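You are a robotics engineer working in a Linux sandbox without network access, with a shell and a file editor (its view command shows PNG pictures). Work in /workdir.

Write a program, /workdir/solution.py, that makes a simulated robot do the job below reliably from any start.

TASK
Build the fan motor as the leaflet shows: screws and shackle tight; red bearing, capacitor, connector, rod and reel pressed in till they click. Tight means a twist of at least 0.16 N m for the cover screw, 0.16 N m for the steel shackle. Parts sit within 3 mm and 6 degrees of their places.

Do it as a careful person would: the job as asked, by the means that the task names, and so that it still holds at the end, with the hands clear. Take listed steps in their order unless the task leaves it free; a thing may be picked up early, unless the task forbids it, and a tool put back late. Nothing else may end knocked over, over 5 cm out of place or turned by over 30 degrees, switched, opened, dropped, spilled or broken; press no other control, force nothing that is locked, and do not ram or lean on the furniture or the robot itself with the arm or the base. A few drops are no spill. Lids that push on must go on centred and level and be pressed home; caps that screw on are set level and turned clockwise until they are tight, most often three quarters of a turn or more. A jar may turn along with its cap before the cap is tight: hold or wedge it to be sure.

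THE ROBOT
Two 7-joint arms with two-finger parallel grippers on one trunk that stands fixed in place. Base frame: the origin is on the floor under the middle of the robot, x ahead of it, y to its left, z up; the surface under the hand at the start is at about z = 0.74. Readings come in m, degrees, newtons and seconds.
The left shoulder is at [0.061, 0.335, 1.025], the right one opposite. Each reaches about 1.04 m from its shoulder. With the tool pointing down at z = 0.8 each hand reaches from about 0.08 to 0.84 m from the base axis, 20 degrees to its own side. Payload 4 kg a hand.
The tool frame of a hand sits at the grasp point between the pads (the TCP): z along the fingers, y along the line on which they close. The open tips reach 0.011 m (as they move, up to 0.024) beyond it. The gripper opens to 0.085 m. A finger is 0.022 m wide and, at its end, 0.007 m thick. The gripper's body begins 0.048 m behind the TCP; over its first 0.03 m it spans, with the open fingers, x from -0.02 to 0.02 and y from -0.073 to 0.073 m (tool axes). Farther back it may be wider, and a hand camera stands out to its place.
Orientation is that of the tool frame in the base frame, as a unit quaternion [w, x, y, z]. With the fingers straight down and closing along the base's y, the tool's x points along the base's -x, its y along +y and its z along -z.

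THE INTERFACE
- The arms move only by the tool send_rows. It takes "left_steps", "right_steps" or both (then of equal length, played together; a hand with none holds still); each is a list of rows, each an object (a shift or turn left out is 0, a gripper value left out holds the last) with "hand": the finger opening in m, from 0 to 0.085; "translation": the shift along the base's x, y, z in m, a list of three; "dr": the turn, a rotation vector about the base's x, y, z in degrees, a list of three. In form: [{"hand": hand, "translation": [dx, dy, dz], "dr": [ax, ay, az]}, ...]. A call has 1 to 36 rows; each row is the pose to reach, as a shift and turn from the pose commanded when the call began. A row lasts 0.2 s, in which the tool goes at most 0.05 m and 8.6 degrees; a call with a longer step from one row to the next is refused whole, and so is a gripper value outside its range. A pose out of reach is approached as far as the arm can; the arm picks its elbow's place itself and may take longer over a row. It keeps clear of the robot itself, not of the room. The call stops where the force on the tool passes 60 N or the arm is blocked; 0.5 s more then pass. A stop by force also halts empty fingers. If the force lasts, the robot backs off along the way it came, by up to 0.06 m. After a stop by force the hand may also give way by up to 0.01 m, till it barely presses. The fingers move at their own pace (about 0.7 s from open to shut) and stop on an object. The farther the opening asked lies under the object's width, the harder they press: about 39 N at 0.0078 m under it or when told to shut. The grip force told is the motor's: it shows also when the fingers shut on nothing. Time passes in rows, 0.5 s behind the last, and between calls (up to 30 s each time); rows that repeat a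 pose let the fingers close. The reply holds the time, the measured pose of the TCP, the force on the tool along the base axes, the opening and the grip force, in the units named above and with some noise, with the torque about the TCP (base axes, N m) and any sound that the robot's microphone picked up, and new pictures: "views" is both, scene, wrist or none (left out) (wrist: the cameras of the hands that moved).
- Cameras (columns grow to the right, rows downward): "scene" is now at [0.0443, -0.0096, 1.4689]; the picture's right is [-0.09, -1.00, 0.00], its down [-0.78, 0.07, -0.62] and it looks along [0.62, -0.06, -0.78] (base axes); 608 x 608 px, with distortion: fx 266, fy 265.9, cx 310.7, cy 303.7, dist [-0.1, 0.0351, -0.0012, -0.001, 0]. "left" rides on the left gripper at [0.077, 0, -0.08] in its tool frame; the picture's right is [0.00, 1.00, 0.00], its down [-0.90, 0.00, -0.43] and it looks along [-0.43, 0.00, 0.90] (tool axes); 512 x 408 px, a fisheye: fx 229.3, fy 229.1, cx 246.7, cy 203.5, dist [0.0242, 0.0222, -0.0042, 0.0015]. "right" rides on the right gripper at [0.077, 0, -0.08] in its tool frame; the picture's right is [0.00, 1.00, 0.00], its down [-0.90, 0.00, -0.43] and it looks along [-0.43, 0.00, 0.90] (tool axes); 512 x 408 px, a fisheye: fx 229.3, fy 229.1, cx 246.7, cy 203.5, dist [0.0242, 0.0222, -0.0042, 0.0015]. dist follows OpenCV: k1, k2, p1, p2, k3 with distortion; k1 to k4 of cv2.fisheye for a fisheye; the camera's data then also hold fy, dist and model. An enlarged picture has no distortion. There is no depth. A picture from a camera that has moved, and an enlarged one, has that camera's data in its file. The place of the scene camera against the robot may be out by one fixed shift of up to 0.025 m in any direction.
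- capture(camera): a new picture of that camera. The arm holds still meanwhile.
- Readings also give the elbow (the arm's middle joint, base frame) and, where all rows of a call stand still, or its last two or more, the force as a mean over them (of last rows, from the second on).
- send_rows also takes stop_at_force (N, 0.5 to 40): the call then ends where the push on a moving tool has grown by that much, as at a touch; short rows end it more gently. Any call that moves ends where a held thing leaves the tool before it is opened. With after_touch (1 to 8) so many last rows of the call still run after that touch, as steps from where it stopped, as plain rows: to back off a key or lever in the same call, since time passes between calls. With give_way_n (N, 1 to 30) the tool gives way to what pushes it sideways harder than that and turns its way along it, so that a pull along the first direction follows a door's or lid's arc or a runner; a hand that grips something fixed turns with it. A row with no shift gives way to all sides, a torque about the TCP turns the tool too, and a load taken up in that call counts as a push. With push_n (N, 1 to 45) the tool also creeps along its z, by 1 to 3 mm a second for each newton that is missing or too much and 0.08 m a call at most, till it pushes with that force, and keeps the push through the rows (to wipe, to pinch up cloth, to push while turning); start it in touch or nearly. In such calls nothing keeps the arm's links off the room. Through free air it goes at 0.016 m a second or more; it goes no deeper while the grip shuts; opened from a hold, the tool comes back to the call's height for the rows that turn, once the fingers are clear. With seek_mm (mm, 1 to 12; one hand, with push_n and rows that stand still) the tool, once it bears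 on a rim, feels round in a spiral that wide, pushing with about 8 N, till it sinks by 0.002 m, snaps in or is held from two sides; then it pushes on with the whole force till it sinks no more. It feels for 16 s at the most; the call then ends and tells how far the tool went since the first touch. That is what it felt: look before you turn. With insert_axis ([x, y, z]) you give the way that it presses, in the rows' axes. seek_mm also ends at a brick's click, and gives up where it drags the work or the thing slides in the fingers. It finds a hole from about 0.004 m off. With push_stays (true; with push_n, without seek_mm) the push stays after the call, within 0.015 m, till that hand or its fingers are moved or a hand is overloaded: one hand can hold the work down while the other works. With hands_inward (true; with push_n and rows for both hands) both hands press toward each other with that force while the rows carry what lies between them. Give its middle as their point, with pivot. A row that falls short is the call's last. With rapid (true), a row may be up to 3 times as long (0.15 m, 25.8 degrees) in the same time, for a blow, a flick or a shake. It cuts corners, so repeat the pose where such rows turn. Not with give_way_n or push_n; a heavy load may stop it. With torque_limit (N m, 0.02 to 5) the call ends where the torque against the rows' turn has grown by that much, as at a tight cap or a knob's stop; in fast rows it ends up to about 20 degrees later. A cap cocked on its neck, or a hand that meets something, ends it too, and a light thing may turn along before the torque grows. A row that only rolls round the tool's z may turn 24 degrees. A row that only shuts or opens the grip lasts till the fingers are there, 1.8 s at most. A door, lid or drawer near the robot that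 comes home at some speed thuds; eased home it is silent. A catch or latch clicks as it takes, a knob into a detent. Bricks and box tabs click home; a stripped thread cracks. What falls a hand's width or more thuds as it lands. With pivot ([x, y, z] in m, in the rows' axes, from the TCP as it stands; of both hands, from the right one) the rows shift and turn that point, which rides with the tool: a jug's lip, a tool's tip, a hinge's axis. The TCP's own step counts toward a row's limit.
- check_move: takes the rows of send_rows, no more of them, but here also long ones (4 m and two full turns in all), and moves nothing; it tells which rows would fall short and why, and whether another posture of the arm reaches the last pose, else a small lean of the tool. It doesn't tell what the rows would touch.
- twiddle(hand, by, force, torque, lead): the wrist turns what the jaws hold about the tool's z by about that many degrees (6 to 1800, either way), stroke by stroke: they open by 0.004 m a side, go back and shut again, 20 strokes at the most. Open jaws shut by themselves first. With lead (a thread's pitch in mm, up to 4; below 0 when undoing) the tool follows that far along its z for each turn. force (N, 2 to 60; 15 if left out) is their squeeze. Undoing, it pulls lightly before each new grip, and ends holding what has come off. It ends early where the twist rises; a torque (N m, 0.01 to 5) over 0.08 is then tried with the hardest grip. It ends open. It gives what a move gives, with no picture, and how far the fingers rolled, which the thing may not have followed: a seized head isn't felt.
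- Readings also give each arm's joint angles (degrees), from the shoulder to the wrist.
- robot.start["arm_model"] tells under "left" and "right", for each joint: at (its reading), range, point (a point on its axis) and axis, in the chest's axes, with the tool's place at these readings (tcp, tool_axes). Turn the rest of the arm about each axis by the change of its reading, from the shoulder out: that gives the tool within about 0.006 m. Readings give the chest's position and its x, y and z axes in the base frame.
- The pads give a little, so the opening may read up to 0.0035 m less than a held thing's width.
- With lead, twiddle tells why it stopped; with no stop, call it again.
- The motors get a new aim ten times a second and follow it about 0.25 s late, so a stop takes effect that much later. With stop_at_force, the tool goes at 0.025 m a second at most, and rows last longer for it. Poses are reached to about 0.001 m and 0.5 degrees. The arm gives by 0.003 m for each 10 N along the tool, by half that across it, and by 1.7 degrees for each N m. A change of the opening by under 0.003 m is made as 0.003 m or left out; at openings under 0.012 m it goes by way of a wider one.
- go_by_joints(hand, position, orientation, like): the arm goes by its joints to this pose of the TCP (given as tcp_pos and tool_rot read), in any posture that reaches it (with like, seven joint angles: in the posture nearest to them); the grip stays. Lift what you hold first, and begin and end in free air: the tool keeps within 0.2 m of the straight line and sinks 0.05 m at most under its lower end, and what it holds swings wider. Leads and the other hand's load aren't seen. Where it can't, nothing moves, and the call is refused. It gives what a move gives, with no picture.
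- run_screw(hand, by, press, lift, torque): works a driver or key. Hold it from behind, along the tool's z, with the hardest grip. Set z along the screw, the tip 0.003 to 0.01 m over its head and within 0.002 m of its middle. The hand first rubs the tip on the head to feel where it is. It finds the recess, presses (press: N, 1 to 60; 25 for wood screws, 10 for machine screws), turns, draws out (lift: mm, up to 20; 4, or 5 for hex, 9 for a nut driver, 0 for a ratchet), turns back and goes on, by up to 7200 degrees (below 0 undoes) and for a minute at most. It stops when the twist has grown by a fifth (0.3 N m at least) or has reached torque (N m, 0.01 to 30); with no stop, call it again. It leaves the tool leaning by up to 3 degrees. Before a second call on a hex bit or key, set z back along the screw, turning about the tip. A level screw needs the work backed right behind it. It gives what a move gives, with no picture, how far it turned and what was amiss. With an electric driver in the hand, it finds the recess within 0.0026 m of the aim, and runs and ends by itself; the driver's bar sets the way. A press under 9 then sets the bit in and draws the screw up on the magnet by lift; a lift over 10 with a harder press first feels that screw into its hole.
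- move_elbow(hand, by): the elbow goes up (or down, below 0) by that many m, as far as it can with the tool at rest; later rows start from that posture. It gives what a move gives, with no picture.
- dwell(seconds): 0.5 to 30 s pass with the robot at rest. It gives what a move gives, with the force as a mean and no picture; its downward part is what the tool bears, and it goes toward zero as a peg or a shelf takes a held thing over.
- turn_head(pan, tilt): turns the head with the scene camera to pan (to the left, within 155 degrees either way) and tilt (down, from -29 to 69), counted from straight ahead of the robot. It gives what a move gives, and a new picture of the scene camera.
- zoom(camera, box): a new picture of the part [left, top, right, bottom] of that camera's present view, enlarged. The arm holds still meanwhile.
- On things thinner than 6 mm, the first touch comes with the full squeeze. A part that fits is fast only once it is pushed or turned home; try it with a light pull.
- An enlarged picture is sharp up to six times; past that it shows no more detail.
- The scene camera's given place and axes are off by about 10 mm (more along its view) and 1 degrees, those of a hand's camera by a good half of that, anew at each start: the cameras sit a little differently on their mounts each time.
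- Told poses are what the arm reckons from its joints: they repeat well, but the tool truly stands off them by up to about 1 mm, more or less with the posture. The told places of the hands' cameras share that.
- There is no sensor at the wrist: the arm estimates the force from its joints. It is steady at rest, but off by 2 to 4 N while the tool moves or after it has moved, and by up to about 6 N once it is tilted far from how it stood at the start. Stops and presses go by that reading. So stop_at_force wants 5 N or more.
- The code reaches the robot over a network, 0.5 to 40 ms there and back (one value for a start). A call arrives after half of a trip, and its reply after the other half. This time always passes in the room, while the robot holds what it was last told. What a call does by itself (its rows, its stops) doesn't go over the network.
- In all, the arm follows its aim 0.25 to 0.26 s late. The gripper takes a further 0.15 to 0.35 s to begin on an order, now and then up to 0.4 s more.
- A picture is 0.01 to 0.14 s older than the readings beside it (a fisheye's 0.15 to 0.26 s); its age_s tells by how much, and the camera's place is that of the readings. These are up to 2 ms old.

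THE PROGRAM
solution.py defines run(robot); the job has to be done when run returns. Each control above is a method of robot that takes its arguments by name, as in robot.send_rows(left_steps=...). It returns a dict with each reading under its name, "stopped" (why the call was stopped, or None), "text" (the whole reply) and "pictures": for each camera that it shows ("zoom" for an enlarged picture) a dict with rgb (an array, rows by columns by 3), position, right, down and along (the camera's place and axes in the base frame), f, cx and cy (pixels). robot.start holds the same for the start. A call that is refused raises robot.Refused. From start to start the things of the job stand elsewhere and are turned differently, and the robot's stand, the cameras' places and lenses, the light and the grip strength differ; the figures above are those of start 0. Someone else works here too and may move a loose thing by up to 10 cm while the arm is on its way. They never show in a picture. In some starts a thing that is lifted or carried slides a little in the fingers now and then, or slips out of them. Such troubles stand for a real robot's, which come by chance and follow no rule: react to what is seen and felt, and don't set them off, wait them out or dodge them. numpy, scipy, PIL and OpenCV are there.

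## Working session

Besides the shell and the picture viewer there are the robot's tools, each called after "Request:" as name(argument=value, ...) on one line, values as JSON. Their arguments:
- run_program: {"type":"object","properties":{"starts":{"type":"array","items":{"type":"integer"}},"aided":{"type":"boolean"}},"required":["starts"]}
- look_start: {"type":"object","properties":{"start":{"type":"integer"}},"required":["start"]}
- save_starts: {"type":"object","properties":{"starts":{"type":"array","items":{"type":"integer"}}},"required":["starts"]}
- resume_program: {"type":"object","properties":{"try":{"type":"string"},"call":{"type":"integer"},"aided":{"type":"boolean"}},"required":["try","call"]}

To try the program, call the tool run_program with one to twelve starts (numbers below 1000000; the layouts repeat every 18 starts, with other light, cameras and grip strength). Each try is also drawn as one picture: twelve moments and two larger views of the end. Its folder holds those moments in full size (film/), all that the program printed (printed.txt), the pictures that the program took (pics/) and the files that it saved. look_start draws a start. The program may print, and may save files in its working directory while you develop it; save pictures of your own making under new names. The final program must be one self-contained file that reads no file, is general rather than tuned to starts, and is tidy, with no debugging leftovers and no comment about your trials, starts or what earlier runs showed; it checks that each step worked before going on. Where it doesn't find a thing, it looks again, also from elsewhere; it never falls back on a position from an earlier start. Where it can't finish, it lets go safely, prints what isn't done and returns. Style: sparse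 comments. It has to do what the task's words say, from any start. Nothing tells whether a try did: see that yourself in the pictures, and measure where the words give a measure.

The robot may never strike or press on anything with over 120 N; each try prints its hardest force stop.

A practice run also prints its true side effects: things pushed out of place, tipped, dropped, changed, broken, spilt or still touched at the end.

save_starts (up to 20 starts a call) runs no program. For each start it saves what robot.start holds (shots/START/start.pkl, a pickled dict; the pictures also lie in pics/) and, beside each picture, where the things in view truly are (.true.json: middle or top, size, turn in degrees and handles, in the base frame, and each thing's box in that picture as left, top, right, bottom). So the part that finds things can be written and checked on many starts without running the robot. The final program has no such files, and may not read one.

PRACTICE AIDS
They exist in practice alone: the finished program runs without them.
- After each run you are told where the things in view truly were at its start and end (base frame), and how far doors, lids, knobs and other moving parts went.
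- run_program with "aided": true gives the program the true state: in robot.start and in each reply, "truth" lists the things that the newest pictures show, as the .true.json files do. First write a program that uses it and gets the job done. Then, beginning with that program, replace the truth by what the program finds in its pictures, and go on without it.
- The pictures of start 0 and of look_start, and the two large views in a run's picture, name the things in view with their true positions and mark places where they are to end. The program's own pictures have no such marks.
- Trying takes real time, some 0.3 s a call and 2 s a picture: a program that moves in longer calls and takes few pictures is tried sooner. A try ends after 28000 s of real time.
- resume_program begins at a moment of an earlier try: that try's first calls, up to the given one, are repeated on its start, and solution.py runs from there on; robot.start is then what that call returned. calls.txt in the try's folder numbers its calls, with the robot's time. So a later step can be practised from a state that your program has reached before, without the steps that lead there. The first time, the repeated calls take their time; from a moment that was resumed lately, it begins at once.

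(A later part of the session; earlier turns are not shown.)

```bash
cd /workdir; cat src/h_look.py; sed -n 1,60p src/f_find.py
```

```text
# ---------------------------------------------------------------- looking round

def board_in_scene(picture):
    """About where the middle of the green board is, from the scene camera."""
    view = View(picture)
    grid = np.mgrid[100:1000:4, -800:800:4, 750:751].transpose(1, 2, 3, 0)[:, :, 0].astype(float)
    pixels = cv2.projectPoints(view.camera.inv()(grid).reshape(-1, 1, 3), np.zeros(3), np.zeros(3), lens_matrix(picture),
                               np.array(picture["dist"], float))[0].reshape(*grid.shape[:2], 2)
    red, green, blue = np.log(cv2.remap(view.rgb, pixels.astype(np.float32), None, cv2.INTER_LINEAR) + 10.0).transpose(2, 0, 1)
    greenish = np.clip((green - red) * 4, 0, 1) * np.clip((green - blue) * 8 + 0.5, 0, 1)
    inner, outer = (cv2.boxFilter(greenish, -1, size, normalize=False, borderType=cv2.BORDER_CONSTANT)
                    for size in ((195, 80), (215, 100)))
    return Pose(grid[np.unravel_index((2 * inner - outer).argmax(), inner.shape)])


class Workshop:
    """Both arms, and what they know of the bench."""

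    def __init__(self, robot):
        readings = dict(robot.start)
        self.arms = [Arm(robot, side, readings) for side in ("left", "right")]
        self.mounted, self.home, self.searches = ["base"], set(), Counter()
        self.failed, self.refused = defaultdict(list), defaultdict(list)
        self.bench = self.finder = self.places = None

    def other(self, arm):
        return self.arms[arm is self.arms[0]]

    def arm_for(self, point):
        """The arm on a point's side; near the middle, the one that is at work."""
        divide = 0.4 * self.bench.board.p[1] - sum(90 * arm.sign for arm in self.arms if not arm.parked)
        return self.arms[int(point[1] < divide)]

    def travel(self, arm, goal, width=None):
        arm.unflip()
        load = [arm.load.pose(SHAPES[arm.load.name].skin)] if arm.load else []
        rise, *rest = path(arm, self.bench.relief(), arm.aim, goal, load)
        if width is not None and rise.p[2] > arm.aim.p[2] + 10:
            arm.move(rise)
        arm.move(rise, *rest, width=width, step=35 if arm.load else 45)

    def park(self, arm):
        if not arm.parked:
            self.travel(arm, arm.park)

    def make_ready(self, arm):
        self.park(self.other(arm))
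        arm.unflip()

    def begin(self):
        for arm in self.arms:
            arm.move(arm.pose.at_height(arm.park.p[2]), arm.park)
        scene = self.arms[0].call("capture", camera="scene")["pictures"]["scene"]
        base = board_in_scene(scene) @ BASE_ON_BOARD
        first = self.calibrate(self.arms[0], base)
        second = self.calibrate(self.arms[1], first)
        base = Pose((first.p + second.p) / 2, turn(Z, (first.yaw + second.yaw) / 2))
        for arm, wall in zip(self.arms, ROOM):
            arm.room = arm.sign * (base.p[1] + wall) - 130
        self.bench = Bench(base @ BASE_ON_BOARD.inv())
        self.finder, self.places = Finder(self.bench), self.bench.places
        self.places["base"] = base
        self.find_leaflet(scene)
        views = self.survey(0)
        self.places["board"] = refine(views, SHAPES["board"], self.bench.board, 5, (1e4, 1e4, 0, 0, 0, 1e4))
        self.bench.find_backdrop(views)
        self.find_all(views)

    def calibrate(self, arm, base):
        """Finds how a hand's camera sits, from views all round the lower cover."""
        shape, views = SHAPES["base"], []
        ahead = bearing_of(base.p - arm.shoulder) + 180
        for roll, height, lean in ((0, 290, 0), (-110, 220, 22), (-110, 108, 0), (0, 108, 0), (110, 108, 0), (110, 220, 22)):
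            R = tool_turn(ahead + roll) @ turn(Y, lean)
            goal = arm.seeing(base(shape.middle) - R @ arm.camera.R[:, 2] * height, R) if lean else Pose(base(height * Z), R)
            goal = arm.eased(goal, base.p)
            arm.move(goal, goal, width=85)
            views.append(arm.view(base(shape.middle), 105 if views else 170))
            if len(views) == 1:
                base = sweep(views[0], shape, [base], 70, 2)[0][1]
        base, arm.mount = calibrate(views, shape, base)
        if support(views, shape, base) < 0.3:
            raise Trouble("the lower cover is not to be seen")
        arm.tint = np.median(views[0].sample(views[0].tones(), base(np.c_[circle_of(360, 110), np.zeros(360)])[None])[0], 0)
        log("calibrated", arm.side, base.p, base.yaw, support(views, shape, base))  #dev
        level = Pose(arm.aim.p, tool_turn(tool_yaw(arm.aim.R)))
        arm.move(level.at_height(base.p[2] + 220), arm.park)
        return base

    def find_leaflet(self, scene):
        """The scene camera's place is known only roughly, so the leaflet is measured against the board."""
        board, shape = self.bench.board, SHAPES["leaflet"]
        region = window(scene, View(scene).camera.inv()(board((130, 0, 60))), 400)
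        view = View(self.arms[0].call("zoom", camera="scene", box=region)["pictures"]["zoom"])
        seen = sweep(view, SHAPES["board"], [board @ Pose(dz * Z) for dz in range(-40, 41, 10)], 70, 3)[0][1]
        seen = refine([view], SHAPES["board"], seen, 10, (0.1, 0.1, 0, 0, 0, 0))
        guesses = [seen @ Pose((228, 0, -12), turn(Z, yaw)) for yaw in range(-18, 19, 3)]
        brightness = view.tones()[..., 2]
        view.votes = np.where(brightness > np.percentile(brightness, 70), 0.3, -0.3).astype(np.float32)
        found = refine([view], shape, sweep(view, shape, guesses, 120, 3)[0][1], 8, (1e3, 1e3, 0, 0, 0, 1e3), seen.R)
        self.places["leaflet"] = board @ seen.inv() @ found
        log("leaflet", self.places["leaflet"].p - board.p, self.places["leaflet"].yaw, support([view], shape, found, 2))  #dev
        keep("leaflet", view, [("board", seen), ("leaflet", found)])  #dev

    def standpoints(self, arm, point, distance, slopes, dislike=lambda eyes: 0):
        """Poses from which the camera sees a point at these angles to the fingers, which lean only if they must."""
        ground, sideways = self.bench.relief(), unit(np.cross(Z, point - arm.shoulder))
        for lean in (0, 15, 30, 45):
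            options = []
            for yaw, farther in itertools.product(range(0, 360, 30), (1, 1.2, 1.45, 1.8)):
                R = turn(sideways, -lean) @ tool_turn(yaw)
                eyes = [point - distance * farther * turn(R[:, 1], -slope) @ R[:, 2] for slope in slopes]
                poses = [arm.seeing(eye, R) for eye in eyes]
                turns, places = np.array([R] * len(poses)), np.array([pose.p for pose in poses])
                cost = arm.strain(turns, places).mean() + 3 * farther + abs(wrap(yaw - tool_yaw(arm.aim.R))) / 300
                if np.isfinite(cost) and clearance(ground, turns, places, 85, 0, slack=12).min() > 15:
                    options.append((cost + dislike(eyes) + (angle(eyes[-1] - point, Z) / 50) ** 4, poses))
            for _, poses in sorted(options, key=lambda option: option[0])[:4]:
                if arm.reaches(path(arm, ground, arm.aim, poses[0]) + poses[1:]):
                    return poses
        raise Trouble("there is no standpoint for the camera")

    def overview(self, arm, point):
        self.make_ready(arm)
        self.travel(arm, self.standpoints(arm, point, 300, (4,))[0], 85)
        views = [arm.view(point, radius) for radius in (135, 240)]
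        [keep("over", v, [], places=self.places, floor=self.bench.backdrop) for v in views]  #dev
        return views

    def survey(self, round_):
        """Pictures of the whole table from above; each round takes other standpoints."""
        views, columns = [], ((0, 210, 420), (105, 315, 500))[round_ % 2]
        rows = ((-105, 100), (-160, 0, 130))[round_ % 2]
        for arm in self.arms:
            for i, y in enumerate(columns[::-1]):
                for x in rows[::1 if i % 2 else -1]:
                    if y or (x > 0) == (arm.sign > 0):
                        with contextlib.suppress(Trouble):
                            views += self.overview(arm, self.bench.board((x, arm.sign * y, 0)))
        return views

    def loose(self):
        held = [arm.load.name for arm in self.arms if arm.load]
        return [name for name in LOOKS if name not in self.mounted + held]

    def find_all(self, views):
        for name in self.loose():
            self.places.pop(name, None)
        for name in self.loose():
            score = self.finder.find(views, name)
            log("found", name, score, *told(self, name))  #dev

    def least(self, name):
        """A faint likeness will do only once the whole table has been searched for a better one."""
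        return LIKELY if self.searches[name] else SURE.get(name, LIKELY)

    def study(self, name, seats, host):
        """Looks closely at a thing, from above and aslant; False if it is not where it was."""
        shape, pose = SHAPES[name], self.places[name]
        point, others = pose(shape.middle), np.concatenate(self.bench.triangles(name))
        seat = next((seat for seat in seats if norm(seat(shape.middle) - point) < 10), None)
        first = self.arm_for(point)

        def dislike(eyes):
            covered = np.mean([hidden(pose(shape.skin[::6]), eye, others).mean() for eye in eyes])
            return 12 * covered - 3 * (name in DOTS) * abs(unit(eyes[1] - point) @ pose.R[:, 2])

        for arm in (first, self.other(first)):
            with contextlib.suppress(Trouble):
                self.make_ready(arm)
                views = []
                for standpoint in self.standpoints(arm, point, max(175, 130 + shape.radius), (5, 35), dislike):
                    self.travel(arm, standpoint, 85)
                    views.append(arm.view(point, shape.radius + 30))
                found = self.finder.study(views, name, seat, host, self.least(name), LIKELY * (0.75 if name in self.home else 1))
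                log("study", name, found, *told(self, name))  #dev
                [keep("study", v, [(name, self.places[name])], name=name, places=self.places, before=pose) for v in views]  #dev
                if found or seat is None:
                    return found
        return False

    def locate(self, name, seats=(), host=None):
        """Finds a thing: where it was, then round about, then anywhere."""
        if name in self.places and self.study(name, seats, host):
            return
        last, middle = self.places.pop(name, None), SHAPES[name].middle
        for round_ in range(last is None, 4):
            if round_:
                self.searches[name] += 1
                if self.searches[name] > 6:
                    break
                views = self.survey(self.searches[name])
                self.find_all(views)
            else:
                point = np.r_[last(middle)[:2], self.bench.board.p[2]]
                try:
                    views = self.overview(self.arm_for(point), point)
                except Trouble:
                    continue
            mistaken = []
            for least, by_all in ((LIKELY, True), (LIKELY, False), (0.18, True), (0.18, True), (0.18, False)):
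                score = self.finder.find(views, name, least, by_all, mistaken)
                log("sought", name, round_, least, by_all, score, *told(self, name))  #dev
                if name in self.places:
                    if self.study(name, seats, host):
                        return
                    mistaken.append(self.places.pop(name)(middle))
        raise Trouble(f"the {name} is nowhere to be seen")

    def sight(self, arm, name, point, radius):
        """A picture in which everything but one thing counts as being in the way."""
        load = [(arm.pose @ arm.load.pose)(SHAPES[arm.load.name].triangles)] if arm.load and arm.load.name != name else []
        return arm.view(point, radius).around(point, 2 * radius, self.bench.triangles(name) + load)

    def move_motor(self, change):
        self.places.update({name: change @ self.places[name] for name in self.mounted})

    def measure_motor(self, arm):
        anchor = "cover" if "cover" in self.mounted else "base"
        shape, before = SHAPES[anchor], self.places[anchor]
        view = self.sight(arm, anchor, before(shape.middle), 100)
        found = fit_level([view], shape, before)
        log("  motor", found.p - before.p, found.yaw - before.yaw, support([view], shape, found))  #dev
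        keep("motor", view, [(anchor, found)], before=before)  #dev
        self.move_motor(found @ before.inv())

    def measure(self, arm, name, point, radius):
        """Measures a mounted part closely round a point."""
        view, before = self.sight(arm, name, point, radius), self.places[name]
        spin = 0.01 if name in ("bracket", "shackle") else 1e3
        found = refine([view], SHAPES[name], before, 2.2, (1e3, 1e3, spin, 0.05, 0.05, 100))
        log("  host", name, found.p - before.p, found.yaw, support([view], SHAPES[name], found))  #dev
        keep("host", view, [(name, found)], before=before)  #dev
        if name == "cover":
            self.move_motor(Pose(found.p - before.p))
        else:
            self.places[name] = found
# ---------------------------------------------------------------- finding things

STANDING, ON_SIDE, ON_BACK, OVERTURNED = np.eye(3), turn(Y, 90), turn(X, 90), turn(Y, 180)

# Colours (the first one is searched for), the radii of that patch, and each resting face with its range of yaw.
Looks = namedtuple("Looks", "colours radii faces")
LOOKS = {
    "cover": Looks(("cream",), (0, 80), ((STANDING, 120),)),
    "stator": Looks(("copper", "grey"), (25, 58), ((STANDING, 1),)),
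    "canopy": Looks(("brown", "dark brown"), (0, 50), ((STANDING, 1), (ON_SIDE, 360))),
    "ring": Looks(("white", "grey"), (60, 75), ((STANDING, 1),)),
    "bracket": Looks(("white", "grey"), (0, 42), ((STANDING, 360),)),
    "rod": Looks(("dark brown", "brown", "grey"), (0, 14), ((STANDING, 1), (ON_SIDE, 360))),
    "driver": Looks(("orange", "grey"), (0, 12), ((ON_SIDE, 360),)),
    "capacitor": Looks(("yellow",), (0, 17), ((STANDING, 180), (ON_BACK, 180), (ON_SIDE, 180))),
    "connector": Looks(("green", "brass"), (0, 12), ((STANDING, 180), (ON_BACK, 180), (ON_SIDE, 180))),
    "red bearing": Looks(("red", "grey"), (8, 14), ((STANDING, 1), (ON_SIDE, 180))),
    "blue bearing": Looks(("blue", "grey"), (9, 15), ((STANDING, 1), (ON_SIDE, 180))),
    "spacer": Looks(("brass",), (6, 12), ((STANDING, 1), (ON_SIDE, 180))),
    "reel": Looks(("black", "grey"), (0, 14), ((ON_SIDE, 180),)),
    "shackle": Looks(("grey",), (0, 17), ((STANDING, 180), (ON_SIDE, 360), (ON_BACK, 360), (OVERTURNED, 180))),
    **dict.fromkeys(SCREWS, Looks(("grey",), (0, 5), ((ON_SIDE, 360), (OVERTURNED, 1), (STANDING, 1)))),
}
LIKELY = 0.36
PLAIN_MATCHES = {0.6: ("red bearing", "blue bearing", "spacer", "cover"),
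                 0.5: ("ring", "bracket", "canopy", "capacitor", "connector", "shackle", "reel")}
SURE = {name: least for least, names in PLAIN_MATCHES.items() for name in names}


def grown(mask, pixels):
    return cv2.dilate(mask.astype(np.uint8), np.ones((2 * pixels + 1,) * 2, np.uint8)) > 0


def likeness(piece, name, pose):
    """How well a pose explains the edges and the colours of a picture; about 1 for a plain match."""
    outline = piece.covered(pose(SHAPES[name].triangles))
    inside, coloured = outline & (piece.votes != 0), piece.votes > 0
    near = cv2.distanceTransform((~inside).astype(np.uint8), cv2.DIST_L2, 3) < 7 * piece.scale(pose.p)
    overlap = (inside & coloured).sum() / max((inside | coloured & near).sum(), 0.7 * outline.sum(), 1)
    return (min(support([piece], SHAPES[name], pose, 0.4), 1.3) + overlap) / 2


def fit_level(views, shape, pose):
    """Fits a level part at its known height; it may have been pushed round a little."""
    fits = [refine(views, shape, pose.turned(turn(Z, a), pose.p), 3.5, (1e4, 1e4, 0.002, 0.02, 0.02, 100), rounds=8)
            for a in (0, -2.5, 2.5, -5, 5)]
    return max(fits, key=lambda fit: support(views, shape, fit) - 0.004 * abs(wrap(fit.yaw - pose.yaw)))


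def ear_offset(view, upper):
    """How far an ear of the lower cover stands off the one above it, whose own edges are left out."""
    shape = SHAPES["lower ear"]
    view.blockers = np.concatenate([view.blockers, upper(shape.triangles * (1.07, 1.06, 0.4) + 4.4 * Z)])

    def merit(pose):
        _, offsets, weights, _, _ = match_edges(view, shape, pose, 0.3)
        return weights @ np.exp(-(offsets / 0.3) ** 2) - 0.25 * view.edges(shape, pose)[4].sum() - 0.3 * norm(pose.p - upper.p)

    starts = [upper @ Pose((out, along, 0)) for along in spread(2, 4, 6, 8) for out in spread(2.2)]
    fits = [refine([view], shape, start, 1.2, (1e3, 1e3, 1, 0.02, 0.02, 100), rounds=4) for start in starts]
```

```bash
cd /workdir; sed -n 60,258p src/f_find.py; sed -n 1,62p src/e_bench.py
```

```text
    fits = [refine([view], shape, start, 1.2, (1e3, 1e3, 1, 0.02, 0.02, 100), rounds=4) for start in starts]
    return flat(max(fits, key=merit).p - upper.p)


def right_way_up(views, name, pose, before):
    """Turns a box end for end where the dots of its top, or else what was known before, say so."""
    shape = SHAPES[name]
    other = pose.turned(turn(pose.R[:, 1], 180), pose(shape.middle))
    facing, view, shown = max(((unit(v.camera.p - q(shape.middle)) @ q.R[:, 2], v, q) for v in views for q in (pose, other)),
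                              key=lambda option: option[0])
    on, beside = (shown([(x, side * y, shape.high[2]) for x in DOTS[name] for side in (-1, 1)]) for y in (0.5, 4.3))
    if facing < 0.3 or not view.sees(np.vstack([on, beside])).all():
        return pose if pose.R[:, 2] @ before.R[:, 2] > 0 else other
    difference = view.sample(view.tones(), on[None])[0] - view.sample(view.tones(), beside[None])[0]
    dotted = np.median(np.linalg.norm(difference, axis=1)) > 0.3
    return shown if dotted else (other if shown is pose else pose)


class Finder:
    def __init__(self, bench):
        self.bench = bench

    def votes(self, view, name, colours, by_all):
        """1 where a picture has the colours, -1 where not, and 0 on other things, or only on those of like colours."""
        others = [other for other in self.bench.places if other in LOOKS and other != name or other == "base"]
        front = view.frontmost([self.bench.places[other](SHAPES[other].triangles) for other in others] + [view.hand])
        floor, leaflet = map(view.covered, self.bench.backdrop)
        dull = view.mask("grey", "cream")
        for _ in range(int(min(12 * abs(view.scale(self.bench.board.p)), 60)) * floor.any()):
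            floor = grown(floor, 1) & dull
        shown = neutral = False
        for colour in colours:
            alike = [by_all or colour in LOOKS.get(other, LOOKS["cover"]).colours for other in others]
            explained = grown(np.array(alike + [True, False])[front], 2)
            shown, neutral = shown | view.mask(colour) & ~explained & ~leaflet & ~floor, neutral | explained
        return np.where(shown, 1, neutral - 1.0).astype(np.float32)

    def sightings(self, views, name, by_all):
        """Places where the views show an unexplained patch of the thing's colour, best first."""
        (inner, outer), middle = LOOKS[name].radii, self.bench.board.p
        cell, ground, found, places = max(1, outer / 14), self.bench.relief(name), [], []
        reach = int((1.5 * outer + 4) / cell)
        r = np.hypot(*np.mgrid[-reach:reach + 1, -reach:reach + 1]) * cell
        core = (r >= inner) & (r <= outer)
        kernel = (core - 0.35 * ((r > 1.15 * outer + 2) & (r < reach * cell) | (r < 0.8 * inner))) / core.sum()
        z = middle[2] + min(SHAPES[name].middle[2], LOOKS[name].radii[1], 35)
        for view in views:
            corners = view.on_plane([(0, 0), (0, view.size[1]), (view.size[0], 0), view.size], z)[:, :2]
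            low, high = np.clip([corners.min(0), corners.max(0)], middle[:2] - (350, 590), middle[:2] + (450, 590))
            if min(high - low) < 20:
                continue
            grid = np.mgrid[low[0]:high[0]:cell, low[1]:high[1]:cell, z:z + 1].transpose(1, 2, 3, 0)[:, :, 0]
            shine = 1 + 2 * np.clip(view.tones()[..., 2], 0, 1)
            patch = shine * (self.votes(view, name, LOOKS[name].colours[:1], by_all) > 0)
            response = cv2.filter2D(view.sample(patch, grid), -1, kernel, borderType=cv2.BORDER_CONSTANT)
            peaks = (response > 0.15) & (response == cv2.dilate(response, np.ones((reach, reach), np.uint8)))
            for strength, place in zip(response[peaks], grid[peaks]):
                lower = view.on_plane(view.project(place), z - 12)
                steep = unit(view.camera.p - place)[2]
                found.append((strength * steep ** 2, lower if ground.at(lower) < middle[2] - 6 else place))
        for _, place in sorted(found, key=lambda f: -f[0]):
            if all(norm(place - other) > 0.6 * outer + 5 for other in places):
                places.append(place)
        return places

    def rests(self, name, place, ground):
        """The poses in which a thing may lie at about a place."""
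        shape, poses = SHAPES[name], []
        level, step = ground.is_level(place, shape.radius + 3), 5 if shape.radius > 100 else 12
        for face, span in LOOKS[name].faces:
            for yaw in range(0, span, step):
                if level and yaw:
                    poses.append(poses[-1].turned(turn(Z, step), poses[-1](shape.middle)))
                    continue
                tried = []
                for shift in [0 * X] if level else [0 * X, 6 * X, -6 * X, 6 * Y, -6 * Y]:
                    pose = ground.rest(shape, turn(Z, yaw) @ face, place + shift)
                    if all(angle(pose.R[2], other.R[2]) > 7 or abs(pose.p[2] - other.p[2]) > 4 for other in tried):
                        tried.append(pose)
                poses += tried
        for hole in self.holes(name, place, 12):
            poses += [Pose(hole)] + [Pose(hole + Z, turn(Z, yaw) @ turn(Y, by)) for by in (24, 42) for yaw in range(0, 360, 30)]
        return poses

    def holes(self, name, place, reach):
        """Where the foot of a screw would be in the holes near a place."""
        holes = list(self.bench.board(STRIP_HOLES))
        if "cover" in self.bench.places:
            holes += [self.bench.places["cover"](ear.p) for ear in EARS]
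        return [hole for hole in holes if name in SCREWS and norm(flat(hole - place)) < reach]

    def in_hole(self, name, pose):
        return pose.tilt < 50 and bool(self.holes(name, pose.p, 4))

    def piece(self, view, name, place, span):
        piece = view.around(place, SHAPES[name].radius + span + 4, self.bench.triangles(name))
        piece.votes = self.votes(piece, name, LOOKS[name].colours, False)
        return piece

    def best_pieces(self, views, name, place, span):
        """The best piece of picture from each of the two best standpoints."""
        radius = min(SHAPES[name].radius, 95)
        probes = place + radius * np.array([turn(Z, a) @ X * r for a in range(0, 360, 45) for r in (0.4, 1)])
        others, ranked, chosen = self.bench.triangles(name), [], []
        for view in views:
            if view.sees(probes).mean() > 0.4:
                shown = view.around(place, radius + 10, others).sees(probes).mean()
                ranked.append((shown ** 4 * view.scale(place) * unit(view.camera.p - place)[2] ** 3, shown, view))
        for _, shown, view in sorted(ranked, key=lambda r: -r[0]):
            if not chosen or shown > 0.8 and norm(view.camera.p - chosen[0].camera.p) > 50:
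                chosen.append(view)
        return [self.piece(view, name, place, span) for view in chosen[:2]]

    def fit(self, pieces, name, place, span, guesses=()):
        """The likeness and the pose of a thing within span of a place in the first piece."""
        shape, ground, first, best = SHAPES[name], self.bench.relief(name), pieces[0], (0, None)
        poses = [pose + flat(first.on_plane(first.project(place), pose(shape.middle)[2]) - pose(shape.middle))
                 for pose in self.rests(name, place, ground)]
        ranked = sweep(first, shape, poses + list(guesses), span, np.clip(shape.radius / 25, 0.4, 2))
        for _, pose in ranked[:8]:
            pose = refine([first], shape, pose, 1 + shape.radius / 25, (1e3, 1e3, 0, 0, 0, 1e3), rounds=4)
            rested = refine([first], shape, ground.rest(shape, pose.R, pose(shape.middle)), 1.5,
                            (1e3, 1e3, 0, 0, 0, 1e3), rounds=4)
            in_hole = self.in_hole(name, pose)
            misplaced = pose.tilt / 8 if in_hole else min(norm(rested(shape.middle) - pose(shape.middle)), 10)
            for candidate, penalty in ((pose, 0.015 * misplaced), (rested, 0))[:2 - in_hole]:
                fits = [candidate] + [refine([piece], shape, candidate, 2.5, (1e3, 1e3, 1e3, 0, 0, 1e3), rounds=4)
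                                      for piece in pieces[1:]]
                scores = [likeness(piece, name, fit) for piece, fit in zip(pieces, fits)]
                score = np.average(scores, weights=(2, 1)[:len(scores)]) - penalty
                best = max(best, (score, candidate), key=lambda b: b[0])
        return best

    def fit_resting(self, pieces, name, pose):
        """Fits a pose closely; on uneven ground it may tilt."""
        shape = SHAPES[name]
        resting = refine(pieces, shape, pose, 1.5, (1e3, 1e3, 0, 0, 0, 20))
        if self.bench.relief(name).is_level(pose(shape.middle), shape.radius + 3) or pose.tilt < 5 and self.in_hole(name, pose):
            return resting
        free = refine(pieces, shape, pose, 2 + shape.radius / 25, (0.02, 0.02, 0, 0, 0, 0.5), rounds=9)
        return free if support(pieces, shape, free) > 1.07 * support(pieces, shape, resting) else resting

    def fit_seated(self, pieces, name, seat):
        """The likeness and the pose of a thing that is in a seat or stuck on the way in."""
        shape = SHAPES[name]
        turns = [np.eye(3)] + [turn(axis, by) for axis in (X, Y, Z) for by in (-6, -3, 3, 6)]
        starts = [seat.turned(R, seat(shape.middle)) + lift * Z for R in turns for lift in (0, 3, 6)]
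        starts = [seat] + sorted(starts, key=lambda pose: -support(pieces, shape, pose, 1))[:3]
        tilting = 2 / shape.radius ** 1.5
        fits = [refine(pieces, shape, pose, 2, (tilting, tilting, 0.002, 0, 0, 0.1), rounds=8, prior=seat) for pose in starts]
        pose = max(fits, key=lambda pose: support(pieces, shape, pose))
        return np.mean([likeness(piece, name, pose) for piece in pieces]), pose

    def host_error(self, views, host, place, radius):
        """How far a mounted part shows off its known pose; views differ with the arm's posture."""
        known, others = self.bench.places[host], self.bench.triangles(host)
        seen = fit_level([view.around(place, radius, others) for view in views], SHAPES[host], known)
        log("  host seen", host, seen(known.inv()(place)) - place, seen.yaw - known.yaw)  #dev
        return seen @ known.inv()

    def study(self, views, name, seat, host, least, least_seated):
        """Fits a known thing anew in close views, the first from above; False if it is not there."""
        shape, places, before = SHAPES[name], self.bench.places, self.bench.places[name]
        place, span = before(shape.middle), 7 + 0.15 * shape.radius
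        others = self.bench.triangles("board")
        nearby = [view.around(place, shape.radius + 35, others) for view in views]
        places["board"] = refine(nearby, SHAPES["board"], places["board"], 4, (1e5, 1e5, 1e3, 3, 3, 1e4))
        if seat and host in ("cover", "bracket"):
            error = self.host_error(views, host, place, shape.radius + 30).inv()
            for view in views:
                view.camera, view.hand, view.blockers = error @ view.camera, error(view.hand), error(view.blockers)
        pieces = [self.piece(view, name, place, span) for view in views]
        score, pose = self.fit(pieces, name, place, span, [before])
        seated_score, seated = self.fit_seated(pieces, name, seat) if seat else (0, None)
        log("  likeness", score, seated_score)  #dev
        if score >= least:
            pose = self.fit_resting(pieces, name, pose)
            if seat and seated_score > min(score, np.mean([likeness(piece, name, pose) for piece in pieces])) - 0.05:
                pose = seated
        elif seated_score >= least_seated:
            pose = seated
        else:
            return False
        places[name] = right_way_up(pieces, name, pose, before) if name in DOTS else pose
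        return True

    def find(self, views, name, least=LIKELY, by_all=True, avoid=()):
        """Looks for a thing in the views and notes where it is."""
        self.bench.places.pop(name, None)
        span, best = 6 + 0.3 * SHAPES[name].radius, (least, None)
        places = [p for p in self.sightings(views, name, by_all) if all(norm(flat(p - q)) > span + 4 for q in avoid)]
        for place in places[:14]:
            pieces = self.best_pieces(views, name, place, span)
            best = max(best, self.fit(pieces, name, place, span) if pieces else best, key=lambda b: b[0])
            if best[0] > 0.7:
                break
        if best[1] is not None:
            self.bench.places[name] = best[1]
        return best[0]
# ---------------------------------------------------------------- the bench

ROOM = (790, -680)  # how far to the left and to the right of the board's middle the walls may begin
TIPS = [np.array([turn(turn(Z, a) @ X, by) for a in range(0, 360, 30)]) for by in (6, 2, 0.6)]


class Relief:
    """Heights on a grid of millimetres."""

    def __init__(self, corner, heights):
        self.corner, self.heights = corner, heights
        self.wider = {}

    @staticmethod
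    def of(triangles):
        normals = unit(normals_of(triangles))
        order = np.argsort(triangles[..., 2].mean(1))
        order = order[normals[order, 2] > 0.02]
        triangles, normals = triangles[order], normals[order]
        corner = np.floor(triangles[..., :2].min((0, 1))).astype(int)
        cells = triangles[..., 1::-1] - corner[::-1]
        numbers = paint(cells, (cells.max((0, 1)) + 2).astype(int))
        x, y = np.indices(numbers.shape) + corner[:, None, None]
        a, b, c = (np.c_[-normals[:, :2], np.einsum("ij,ij->i", normals, triangles[:, 0])] / normals[:, 2:]).T
        heights = np.minimum(a[numbers] * x + b[numbers] * y + c[numbers], triangles[..., 2].max(1)[numbers])
        return Relief(corner, np.where(numbers < 0, 0, heights).astype(np.float32))

    def raised(self, patches):
        heights = self.heights.copy()
        for patch in patches:
            low = patch.corner - self.corner
            high = low + patch.heights.shape
            if (low >= 0).all() and (high <= heights.shape).all():
                piece = heights[low[0]:high[0], low[1]:high[1]]
                np.maximum(piece, patch.heights, out=piece)
        return Relief(self.corner, heights)

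    def widened(self, by):
        if by and by not in self.wider:
            last = (by - 1) % 3 + 1
            disc = (np.hypot(*np.mgrid[-last:last + 1, -last:last + 1]) <= last + 0.3).astype(np.uint8)
            self.wider[by] = Relief(self.corner, cv2.dilate(self.widened(by - last).heights, disc))
        return self.wider.get(by, self)

    def at(self, points):
        rows, columns = (np.clip((points[..., k] - float(self.corner[k] - 0.5)).astype(np.int32), 0, size - 1)
                         for k, size in enumerate(self.heights.shape))
        return self.heights.ravel()[rows * self.heights.shape[1] + columns]

    def gap(self, points):
        """How far each cloud of points could sink."""
        return (points[..., 2] - self.at(points)).min(-1)

    def is_level(self, place, radius):
        return np.ptp(self.at(place + np.mgrid[-1:1:15j, -1:1:15j, 0:1].reshape(3, -1).T * radius)) < 1

    def rest(self, shape, R, place):
        """The pose into which a thing tips while its middle stays over a place."""
        points = shape.skin - shape.middle
        place = flat(place)
        gap = self.gap(points @ R.T + place)
        for tips in TIPS:
```

```bash
cd /workdir; ls runs | sed 's/_.*//' | sort | uniq -c | tail -22 | tr '\n' ' '; echo; for r in runs/03[3-9]_* runs/04*_*; do [ -f $r/log.txt ] && grep -H "TROUBLE" $r/log.txt; done | sed -E 's#runs/([0-9]+_start[0-9]+)/log.txt:[0-9]+s c[0-9]+ k[0-9]+ TROUBLE#\1#' | sed -E 's/stopped in row [0-9]+ \((left|right) hand\)//; s/the (left|right) arm stopped: ://; s/; the commanded.*//; s/screw [123]/screw/g' | awk '{$1=""; print}' | sort | uniq -c | sort -rn | head -50
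```

```text
      1 021       1 022       1 023       1 024       2 025       2 026      12 027       1 028       4 029       1 030       4 031       8 032      12 033      12 034       1 035       3 036       1 037       1 038       1 039       1 040      12 041      12 042 
     32  fitting the capacitor the capacitor is nowhere to be seen
     21  fitting the rod the rod is nowhere to be seen
     15  fitting the screw the screw is no longer where it was
     14  fitting the screw the screw is nowhere to be seen
     13  fitting the ring the held thing left the tool
     12  fitting the screw the fingers are in the way of the screw
     11  fitting the ring the fingers cannot get at the ring
     10  fitting the screw the fingers did not close on the screw
      9  fitting the cover the fingers met something on the way to the cover
      9  fitting the capacitor send_rows was refused: row 1 steps farther than a row can; nothing moved
      8  fitting the bracket the fingers cannot get at the bracket
      7  fitting the screw the screw does not go into its place
      7  fitting the blue bearing the blue bearing is nowhere to be seen
      5  fitting the spacer the fingers did not close on the spacer
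      4  fitting the stator the held thing left the tool
      4  fitting the spacer the spacer is no longer where it was
      4  fitting the spacer send_rows was refused: row 1 steps farther than a row can; nothing moved
      4  fitting the screw the held thing left the tool
      4  fitting the capacitor the held thing left the tool
      2  fitting the ring the fingers did not close on the ring
      2  fitting the cover the cover is no longer where it was
      2  fitting the connector the held thing left the tool
      2  fitting the capacitor the right arm fell short
      1  tightening the screws the screwdriver is not where it was in the fingers
      1  fitting the stator the stator does not go into its place
      1  fitting the shackle the held thing left the tool
      1  fitting the shackle the fingers did not close on the shackle
      1  fitting the screw the force on the tool passed its limit at 62 N (the readings are from after the stop) (hand on the other arm)
      1  fitting the screw send_rows was refused: row 1 steps farther than a row can; nothing moved
      1  fitting the rod there is no clear way
      1  fitting the rod the rod has left the fingers
      1  fitting the rod the held thing left the tool
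      1  fitting the ring the fingers are in the way of the ring
      1  fitting the reel the fingers are in the way of the reel
      1  fitting the red bearing the held thing left the tool
      1  fitting the red bearing the fingers did not close on the red bearing
      1  fitting the cover the held thing left the tool
      1  fitting the cover the force on the tool passed its limit at 72 N (the readings are from after the stop)
      1  fitting the cover the fingers did not close on the cover
      1  fitting the capacitor there is no standpoint for the camera
      1  fitting the canopy the held thing left the tool
      1  fitting the canopy the canopy is no longer where it was
      1  fitting the bracket the held thing left the tool
      1  fitting the bracket the fingers did not close on the bracket
      1  fitting the bracket the bracket is no longer where it was
      1  fitting the blue bearing the held thing left the tool
      1  fitting the blue bearing the fingers did not close on the blue bearing
      1  fitting the blue bearing the blue bearing is no longer where it was
```

```bash
cd /workdir; for r in runs/03[2-9]_* runs/04*_*; do [ -f $r/log.txt ] && grep -A8 -E "TROUBLE fitting the (stator|cover|canopy|bracket|rod|ring|shackle|reel) .*(left the tool|left the fingers)" $r/log.txt | grep -E "TROUBLE|study|sought" | head -12 | sed "s#^#$(basename $r) #" | sed -E 's/stopped in row [0-9]+ \((left|right) hand\)//; s/the (left|right) arm stopped: ://; s/; the commanded.*//' | cut -c1-170; done | head -90
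```

```text
032_start3 282s c201 k42 TROUBLE fitting the stator  the held thing left the tool
032_start3 288s c207 k42 study stator True [553.7  91.2 802. ] t0 err [-0.3  0.2 -0. ] T t0 y-90.0 z754
032_start4 226s c163 k34 TROUBLE fitting the ring  the held thing left the tool
032_start4 231s c169 k34 study ring False [321.2 214.8 759.9] t0 err [ 10.2 -35.2   0.9] T t0 y78.0 z752
032_start4 235s c174 k38 sought ring 0 0.36 True 0.98 [312.  249.6 759.7] t0 err [ 1.  -0.4  0.7] T t0 y78.0 z752
032_start4 239s c179 k38 study ring True [312.5 249.6 760. ] t0 err [ 1.5 -0.4  1. ] T t0 y78.0 z752
033_start37 571s c652 k102 TROUBLE fitting the bracket  the held thing left the tool
033_start37 580s c661 k102 study rod True [534.3 -14.2 822. ] t0 err [0.3 0.8 1. ] T t0 y-90.0 z752
033_start40 271s c194 k40 TROUBLE fitting the ring  the held thing left the tool
033_start40 278s c201 k40 study ring True [383.  -89.3 780.3] t2 err [-1.   0.7 -0.7] T t0 y65.0 z774
033_start40 290s c208 k42 study stator True [503.4  90.5 802.1] t1 err [-0.6  0.5  0.1] T t0 y-90.0 z754
034_start66 276s c202 k42 TROUBLE fitting the stator  the held thing left the tool
034_start66 282s c208 k42 study stator True [501.  192.1 803.5] t1 err [-0.   0.1  1.5] T t0 y-90.0 z754
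034_start66 2291s c1414 k247 TROUBLE fitting the canopy  the held thing left the tool
034_start66 2297s c1420 k247 study canopy False [504.3 317.  792.2] t0 err [-21.7 -38.    1.2] T t0 y-180.0 z752
034_start66 2300s c1424 k251 sought canopy 0 0.36 True 0.95 [526.4 354.3 792.1] t0 err [ 0.4 -0.7  1.1] T t0 y-180.0 z752
034_start66 2304s c1429 k251 study canopy True [525.8 354.7 792.3] t0 err [-0.2 -0.3  1.3] T t0 y-180.0 z752
034_start70 229s c161 k34 TROUBLE fitting the ring  the held thing left the tool
034_start70 236s c167 k34 study ring False [545.4 192.2 769.7] t7 err [ -3.6 -36.8  10.7] T t0 y-89.0 z752
034_start70 238s c171 k38 sought ring 0 0.36 True 0.99 [548.  229.4 760.4] t0 err [-1.   0.4  1.4] T t0 y-89.0 z752
034_start70 242s c176 k38 study ring True [548.8 229.  760.4] t0 err [-0.2 -0.   1.4] T t0 y-89.0 z752
034_start70 259s c190 k42 TROUBLE fitting the ring  the held thing left the tool
034_start70 266s c196 k42 study ring False [542.2 167.  769.8] t7 err [ -7.8 -52.   10.8] T t0 y-91.0 z752
034_start70 268s c200 k46 sought ring 0 0.36 True 0.79 [548.8 219.1 765.1] t4 err [-1.2  0.1  6.1] T t0 y-91.0 z752
034_start70 272s c205 k46 study ring True [549.6 218.4 761.7] t2 err [-0.4 -0.6  2.7] T t0 y-91.0 z752
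034_start70 285s c217 k50 TROUBLE fitting the ring  the held thing left the tool
034_start70 294s c224 k50 study ring False [539.4 127.  760.6] t0 err [ -2.6 -96.    1.6] T t0 y-88.0 z752
034_start70 297s c228 k54 sought ring 0 0.36 True 0.96 [540.9 222.8 760.4] t0 err [-1.1 -0.2  1.4] T t0 y-88.0 z752
034_start70 302s c233 k54 study ring True [541.  222.2 759.7] t1 err [-1.  -0.8  0.7] T t0 y-88.0 z752
041_start72 282s c198 k42 TROUBLE fitting the stator  the held thing left the tool
041_start72 288s c204 k42 study stator True [554.3  91.6 801.8] t0 err [ 0.3  0.6 -0.2] T t0 y-90.0 z754
041_start72 452s c326 k72 TROUBLE fitting the cover  the held thing left the tool
041_start72 459s c332 k72 study cover True [ 521.3 -364.1  769.7] t0 err [ 0.3 -0.1  0.7] T t0 y-90.0 z752
041_start76 296s c206 k42 TROUBLE fitting the stator  the held thing left the tool
041_start76 302s c212 k42 study stator False [437.8  29.6 811. ] t9 err [-15.2 -18.4  12. ] T t6 y-91.0 z744
041_start76 304s c216 k46 sought stator 0 0.36 True 0.76 [453.8  47.1 799.7] t4 err [ 0.8 -0.9  0.7] T t6 y-91.0 z744
041_start76 309s c221 k46 study stator True [452.9  48.  800.3] t5 err [-0.1  0.   1.3] T t6 y-91.0 z744
042_start103 299s c208 k42 TROUBLE fitting the stator  the held thing left the tool
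042_start103 305s c214 k42 study stator False [437.2 127.6 836. ] t0 err [-41.8 -53.4  31. ] T t24 y-82.0 z729
042_start103 308s c218 k46 sought stator 0 0.36 True 0.46 [476.5 178.1 811.2] t10 err [-2.5 -2.9  6.2] T t24 y-82.0 z729
042_start103 312s c223 k46 study stator True [479.2 178.  803.8] t21 err [ 0.2 -3.  -1.2] T t24 y-82.0 z729
042_start88 1954s c1141 k211 TROUBLE fitting the rod the rod has left the fingers
042_start88 1964s c1149 k211 study rod False [583.  -44.1 921.2] t7 err [-136.   -40.1  139.2] T t111 y-56.0 z740
042_start88 1967s c1153 k215 sought rod 0 0.36 True 0.56 [719.   -4.1 781.8] t110 err [ 0.  -0.1 -0.2] T t111 y-56.0 z740
042_start88 1972s c1158 k215 study rod True [718.7  -4.7 783.2] t111 err [-0.3 -0.7  1.2] T t111 y-56.0 z740
042_start92 2046s c1288 k265 TROUBLE fitting the rod  the held thing left the tool
042_start92 2051s c1294 k265 study rod False [466.1 -91.5 821.3] t0 err [-14.9  63.5   0.3] T t0 y-92.0 z752
042_start92 2054s c1298 k269 sought rod 0 0.36 True 0.49 [ 480.5 -155.3  821.3] t0 err [-0.5 -0.3  0.3] T t0 y-92.0 z752
042_start92 2058s c1303 k269 study rod True [ 480.1 -154.3  821.3] t0 err [-0.9  0.7  0.3] T t0 y-92.0 z752
042_start96 245s c168 k34 TROUBLE fitting the ring  the held thing left the tool
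042_start96 251s c174 k34 study ring True [423.4 223.7 759.5] t0 err [0.4 0.7 0.5] T t0 y17.0 z752
042_start96 2001s c1214 k252 TROUBLE fitting the shackle  the held thing left the tool
042_start96 2009s c1222 k252 study shackle True [ 447.  -455.6  767. ] t90 err [-1.   1.4  1. ] T t90 y-44.0 z752
042_start97 241s c171 k34 TROUBLE fitting the ring  the held thing left the tool
042_start97 247s c177 k34 study ring False [388.1 306.3 759.3] t0 err [-26.9 -26.7   0.3] T t0 y-7.0 z752
042_start97 250s c181 k38 sought ring 0 0.36 True 0.88 [414.5 332.3 759.1] t0 err [-0.5 -0.7  0.1] T t0 y-7.0 z752
042_start97 254s c186 k38 study ring True [416.8 332.2 759.4] t1 err [ 1.8 -0.8  0.4] T t0 y-7.0 z752
```

```bash
cd /workdir; grep -H -E "plan (rod|canopy|stator) (left|right) False" runs/0[34]*/log.txt | grep -v 042_start88 | cut -c1-200 | head; grep -n "visited\|self.failed\|self.refused" src/*.py | cut -c1-160; cat dev/resume.py | head -70
```

```text
runs/033_start41/log.txt:1662s c1480 k343 plan canopy left False 35.80 [ 8.3  0.  85.4] [ 0.3  0.2 -0.9] [ 0.5 -0.  -0.9] [ 601.  -108.   752.2]
runs/034_start59/log.txt:368s c260 k56 plan rod right False 20.50 [  8.9   0.  120.3] [ 0.5 -0.1 -0.9] [ 0.4  0.3 -0.9] [491.  295.  752.5]
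runs/034_start62/log.txt:610s c436 k97 plan rod right False 20.50 [  0.    0.  118.7] [ 0.  0. -1.] [ 0.  0. -1.] [ 642. -314.  753.]
runs/034_start62/log.txt:2127s c1199 k206 plan canopy left False 35.80 [ 8.3  0.  85.4] [ 0.4  0.3 -0.9] [ 0.4 -0.2 -0.9] [ 666. -220.  753.]
runs/034_start66/log.txt:1785s c1057 k186 plan rod right False 20.50 [  0.    0.  118.7] [-0.  0. -1.] [ 0.  0. -1.] [ 522.  -321.   753.1]
runs/034_start69/log.txt:332s c232 k50 plan rod left False 20.50 [  8.9   0.  120.3] [ 0.5 -0.1 -0.9] [ 0.4 -0.2 -0.9] [536. 393. 753.]
runs/034_start70/log.txt:2239s c1427 k287 plan canopy left False 35.80 [ 8.3  0.  85.4] [ 0.4 -0.3 -0.9] [ 0.4 -0.4 -0.9] [ 667.  -221.   753.4]
runs/041_start80/log.txt:668s c468 k105 plan rod right False 20.50 [  0.    0.  118.7] [ 0.  0. -1.] [ 0.  0. -1.] [ 644.  -315.   752.5]
runs/041_start80/log.txt:1966s c1150 k209 plan canopy left False 35.80 [ 8.3  0.  85.4] [ 0.4  0.3 -0.9] [ 0.4 -0.2 -0.9] [ 667.  -219.   752.5]
runs/041_start81/log.txt:2080s c1177 k202 plan canopy left False 35.80 [ 8.3  0.  85.4] [ 0.3  0.2 -0.9] [ 0.5 -0.1 -0.9] [ 617.  -171.   752.8]
src/g_plan.py:218:        self.refused = list(refused)
src/g_plan.py:286:                self.refused.append((side, put.R))
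src/h_look.py:23:        self.failed, self.refused = defaultdict(list), defaultdict(list)
src/i_hands.py:68:        planner = Planner(self.arms, self.bench, name, seats, drop, handicaps, self.failed[name], self.refused[name])
src/i_hands.py:70:        self.refused[name] = planner.refused
src/i_hands.py:109:        self.failed[name].append(tool.R)
src/i_hands.py:127:        self.failed[name].clear()
src/j_job.py:78:        if len(self.failed[name]) % 4 == 3:
def _unplain(x):
    if isinstance(x,(tuple,list)) and len(x)==3 and isinstance(x[0],str) and x[0]=='P': return Pose(x[1],x[2])
    if isinstance(x,dict): return {k:_unplain(v) for k,v in x.items()}
    if isinstance(x,list): return [_unplain(v) for v in x]
    return x
def restore(job,d,robot=None):
    d=_unplain(d); readings=dict(d['readings']); job.arms=[]
    for a in d['arms']:
        arm=Arm.__new__(Arm); vars(arm).update(a,robot=robot,readings=readings); arm.load=arm.load and Load(*arm.load); job.arms.append(arm)
    job.failed=defaultdict(list); job.refused=defaultdict(list); job.driver_rest=job.driver_grasp=None; vars(job).update(d['job']); job.failed=defaultdict(list,job.failed); job.refused=defaultdict(list,job.refused); job.searches=Counter(job.searches); job.presses=Counter(job.presses); job.bench=Bench(d['places']['board']); job.bench.places.update(d['places']); job.bench.backdrop=d['floor']
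    job.views=[]; job.finder,job.places=Finder(job.bench),job.bench.places
    return d
if '_SAVED' in globals():
    import base64,zlib
    _mount=Job.mount; Job.mount=lambda self,step: step.name in self.mounted or _mount(self,step)
    _tighten=Job.drive_screws; Job.drive_screws=lambda self: not self.untight or _tighten(self)
    def _init(self,robot): self._robot=robot
    def _begin(self):
        robot=vars(self).pop('_robot'); _STATE.update(restore(self,pickle.loads(zlib.decompress(base64.b64decode(_SAVED))),robot)['state'])
    Job.__init__=_init; Job.begin=_begin
```

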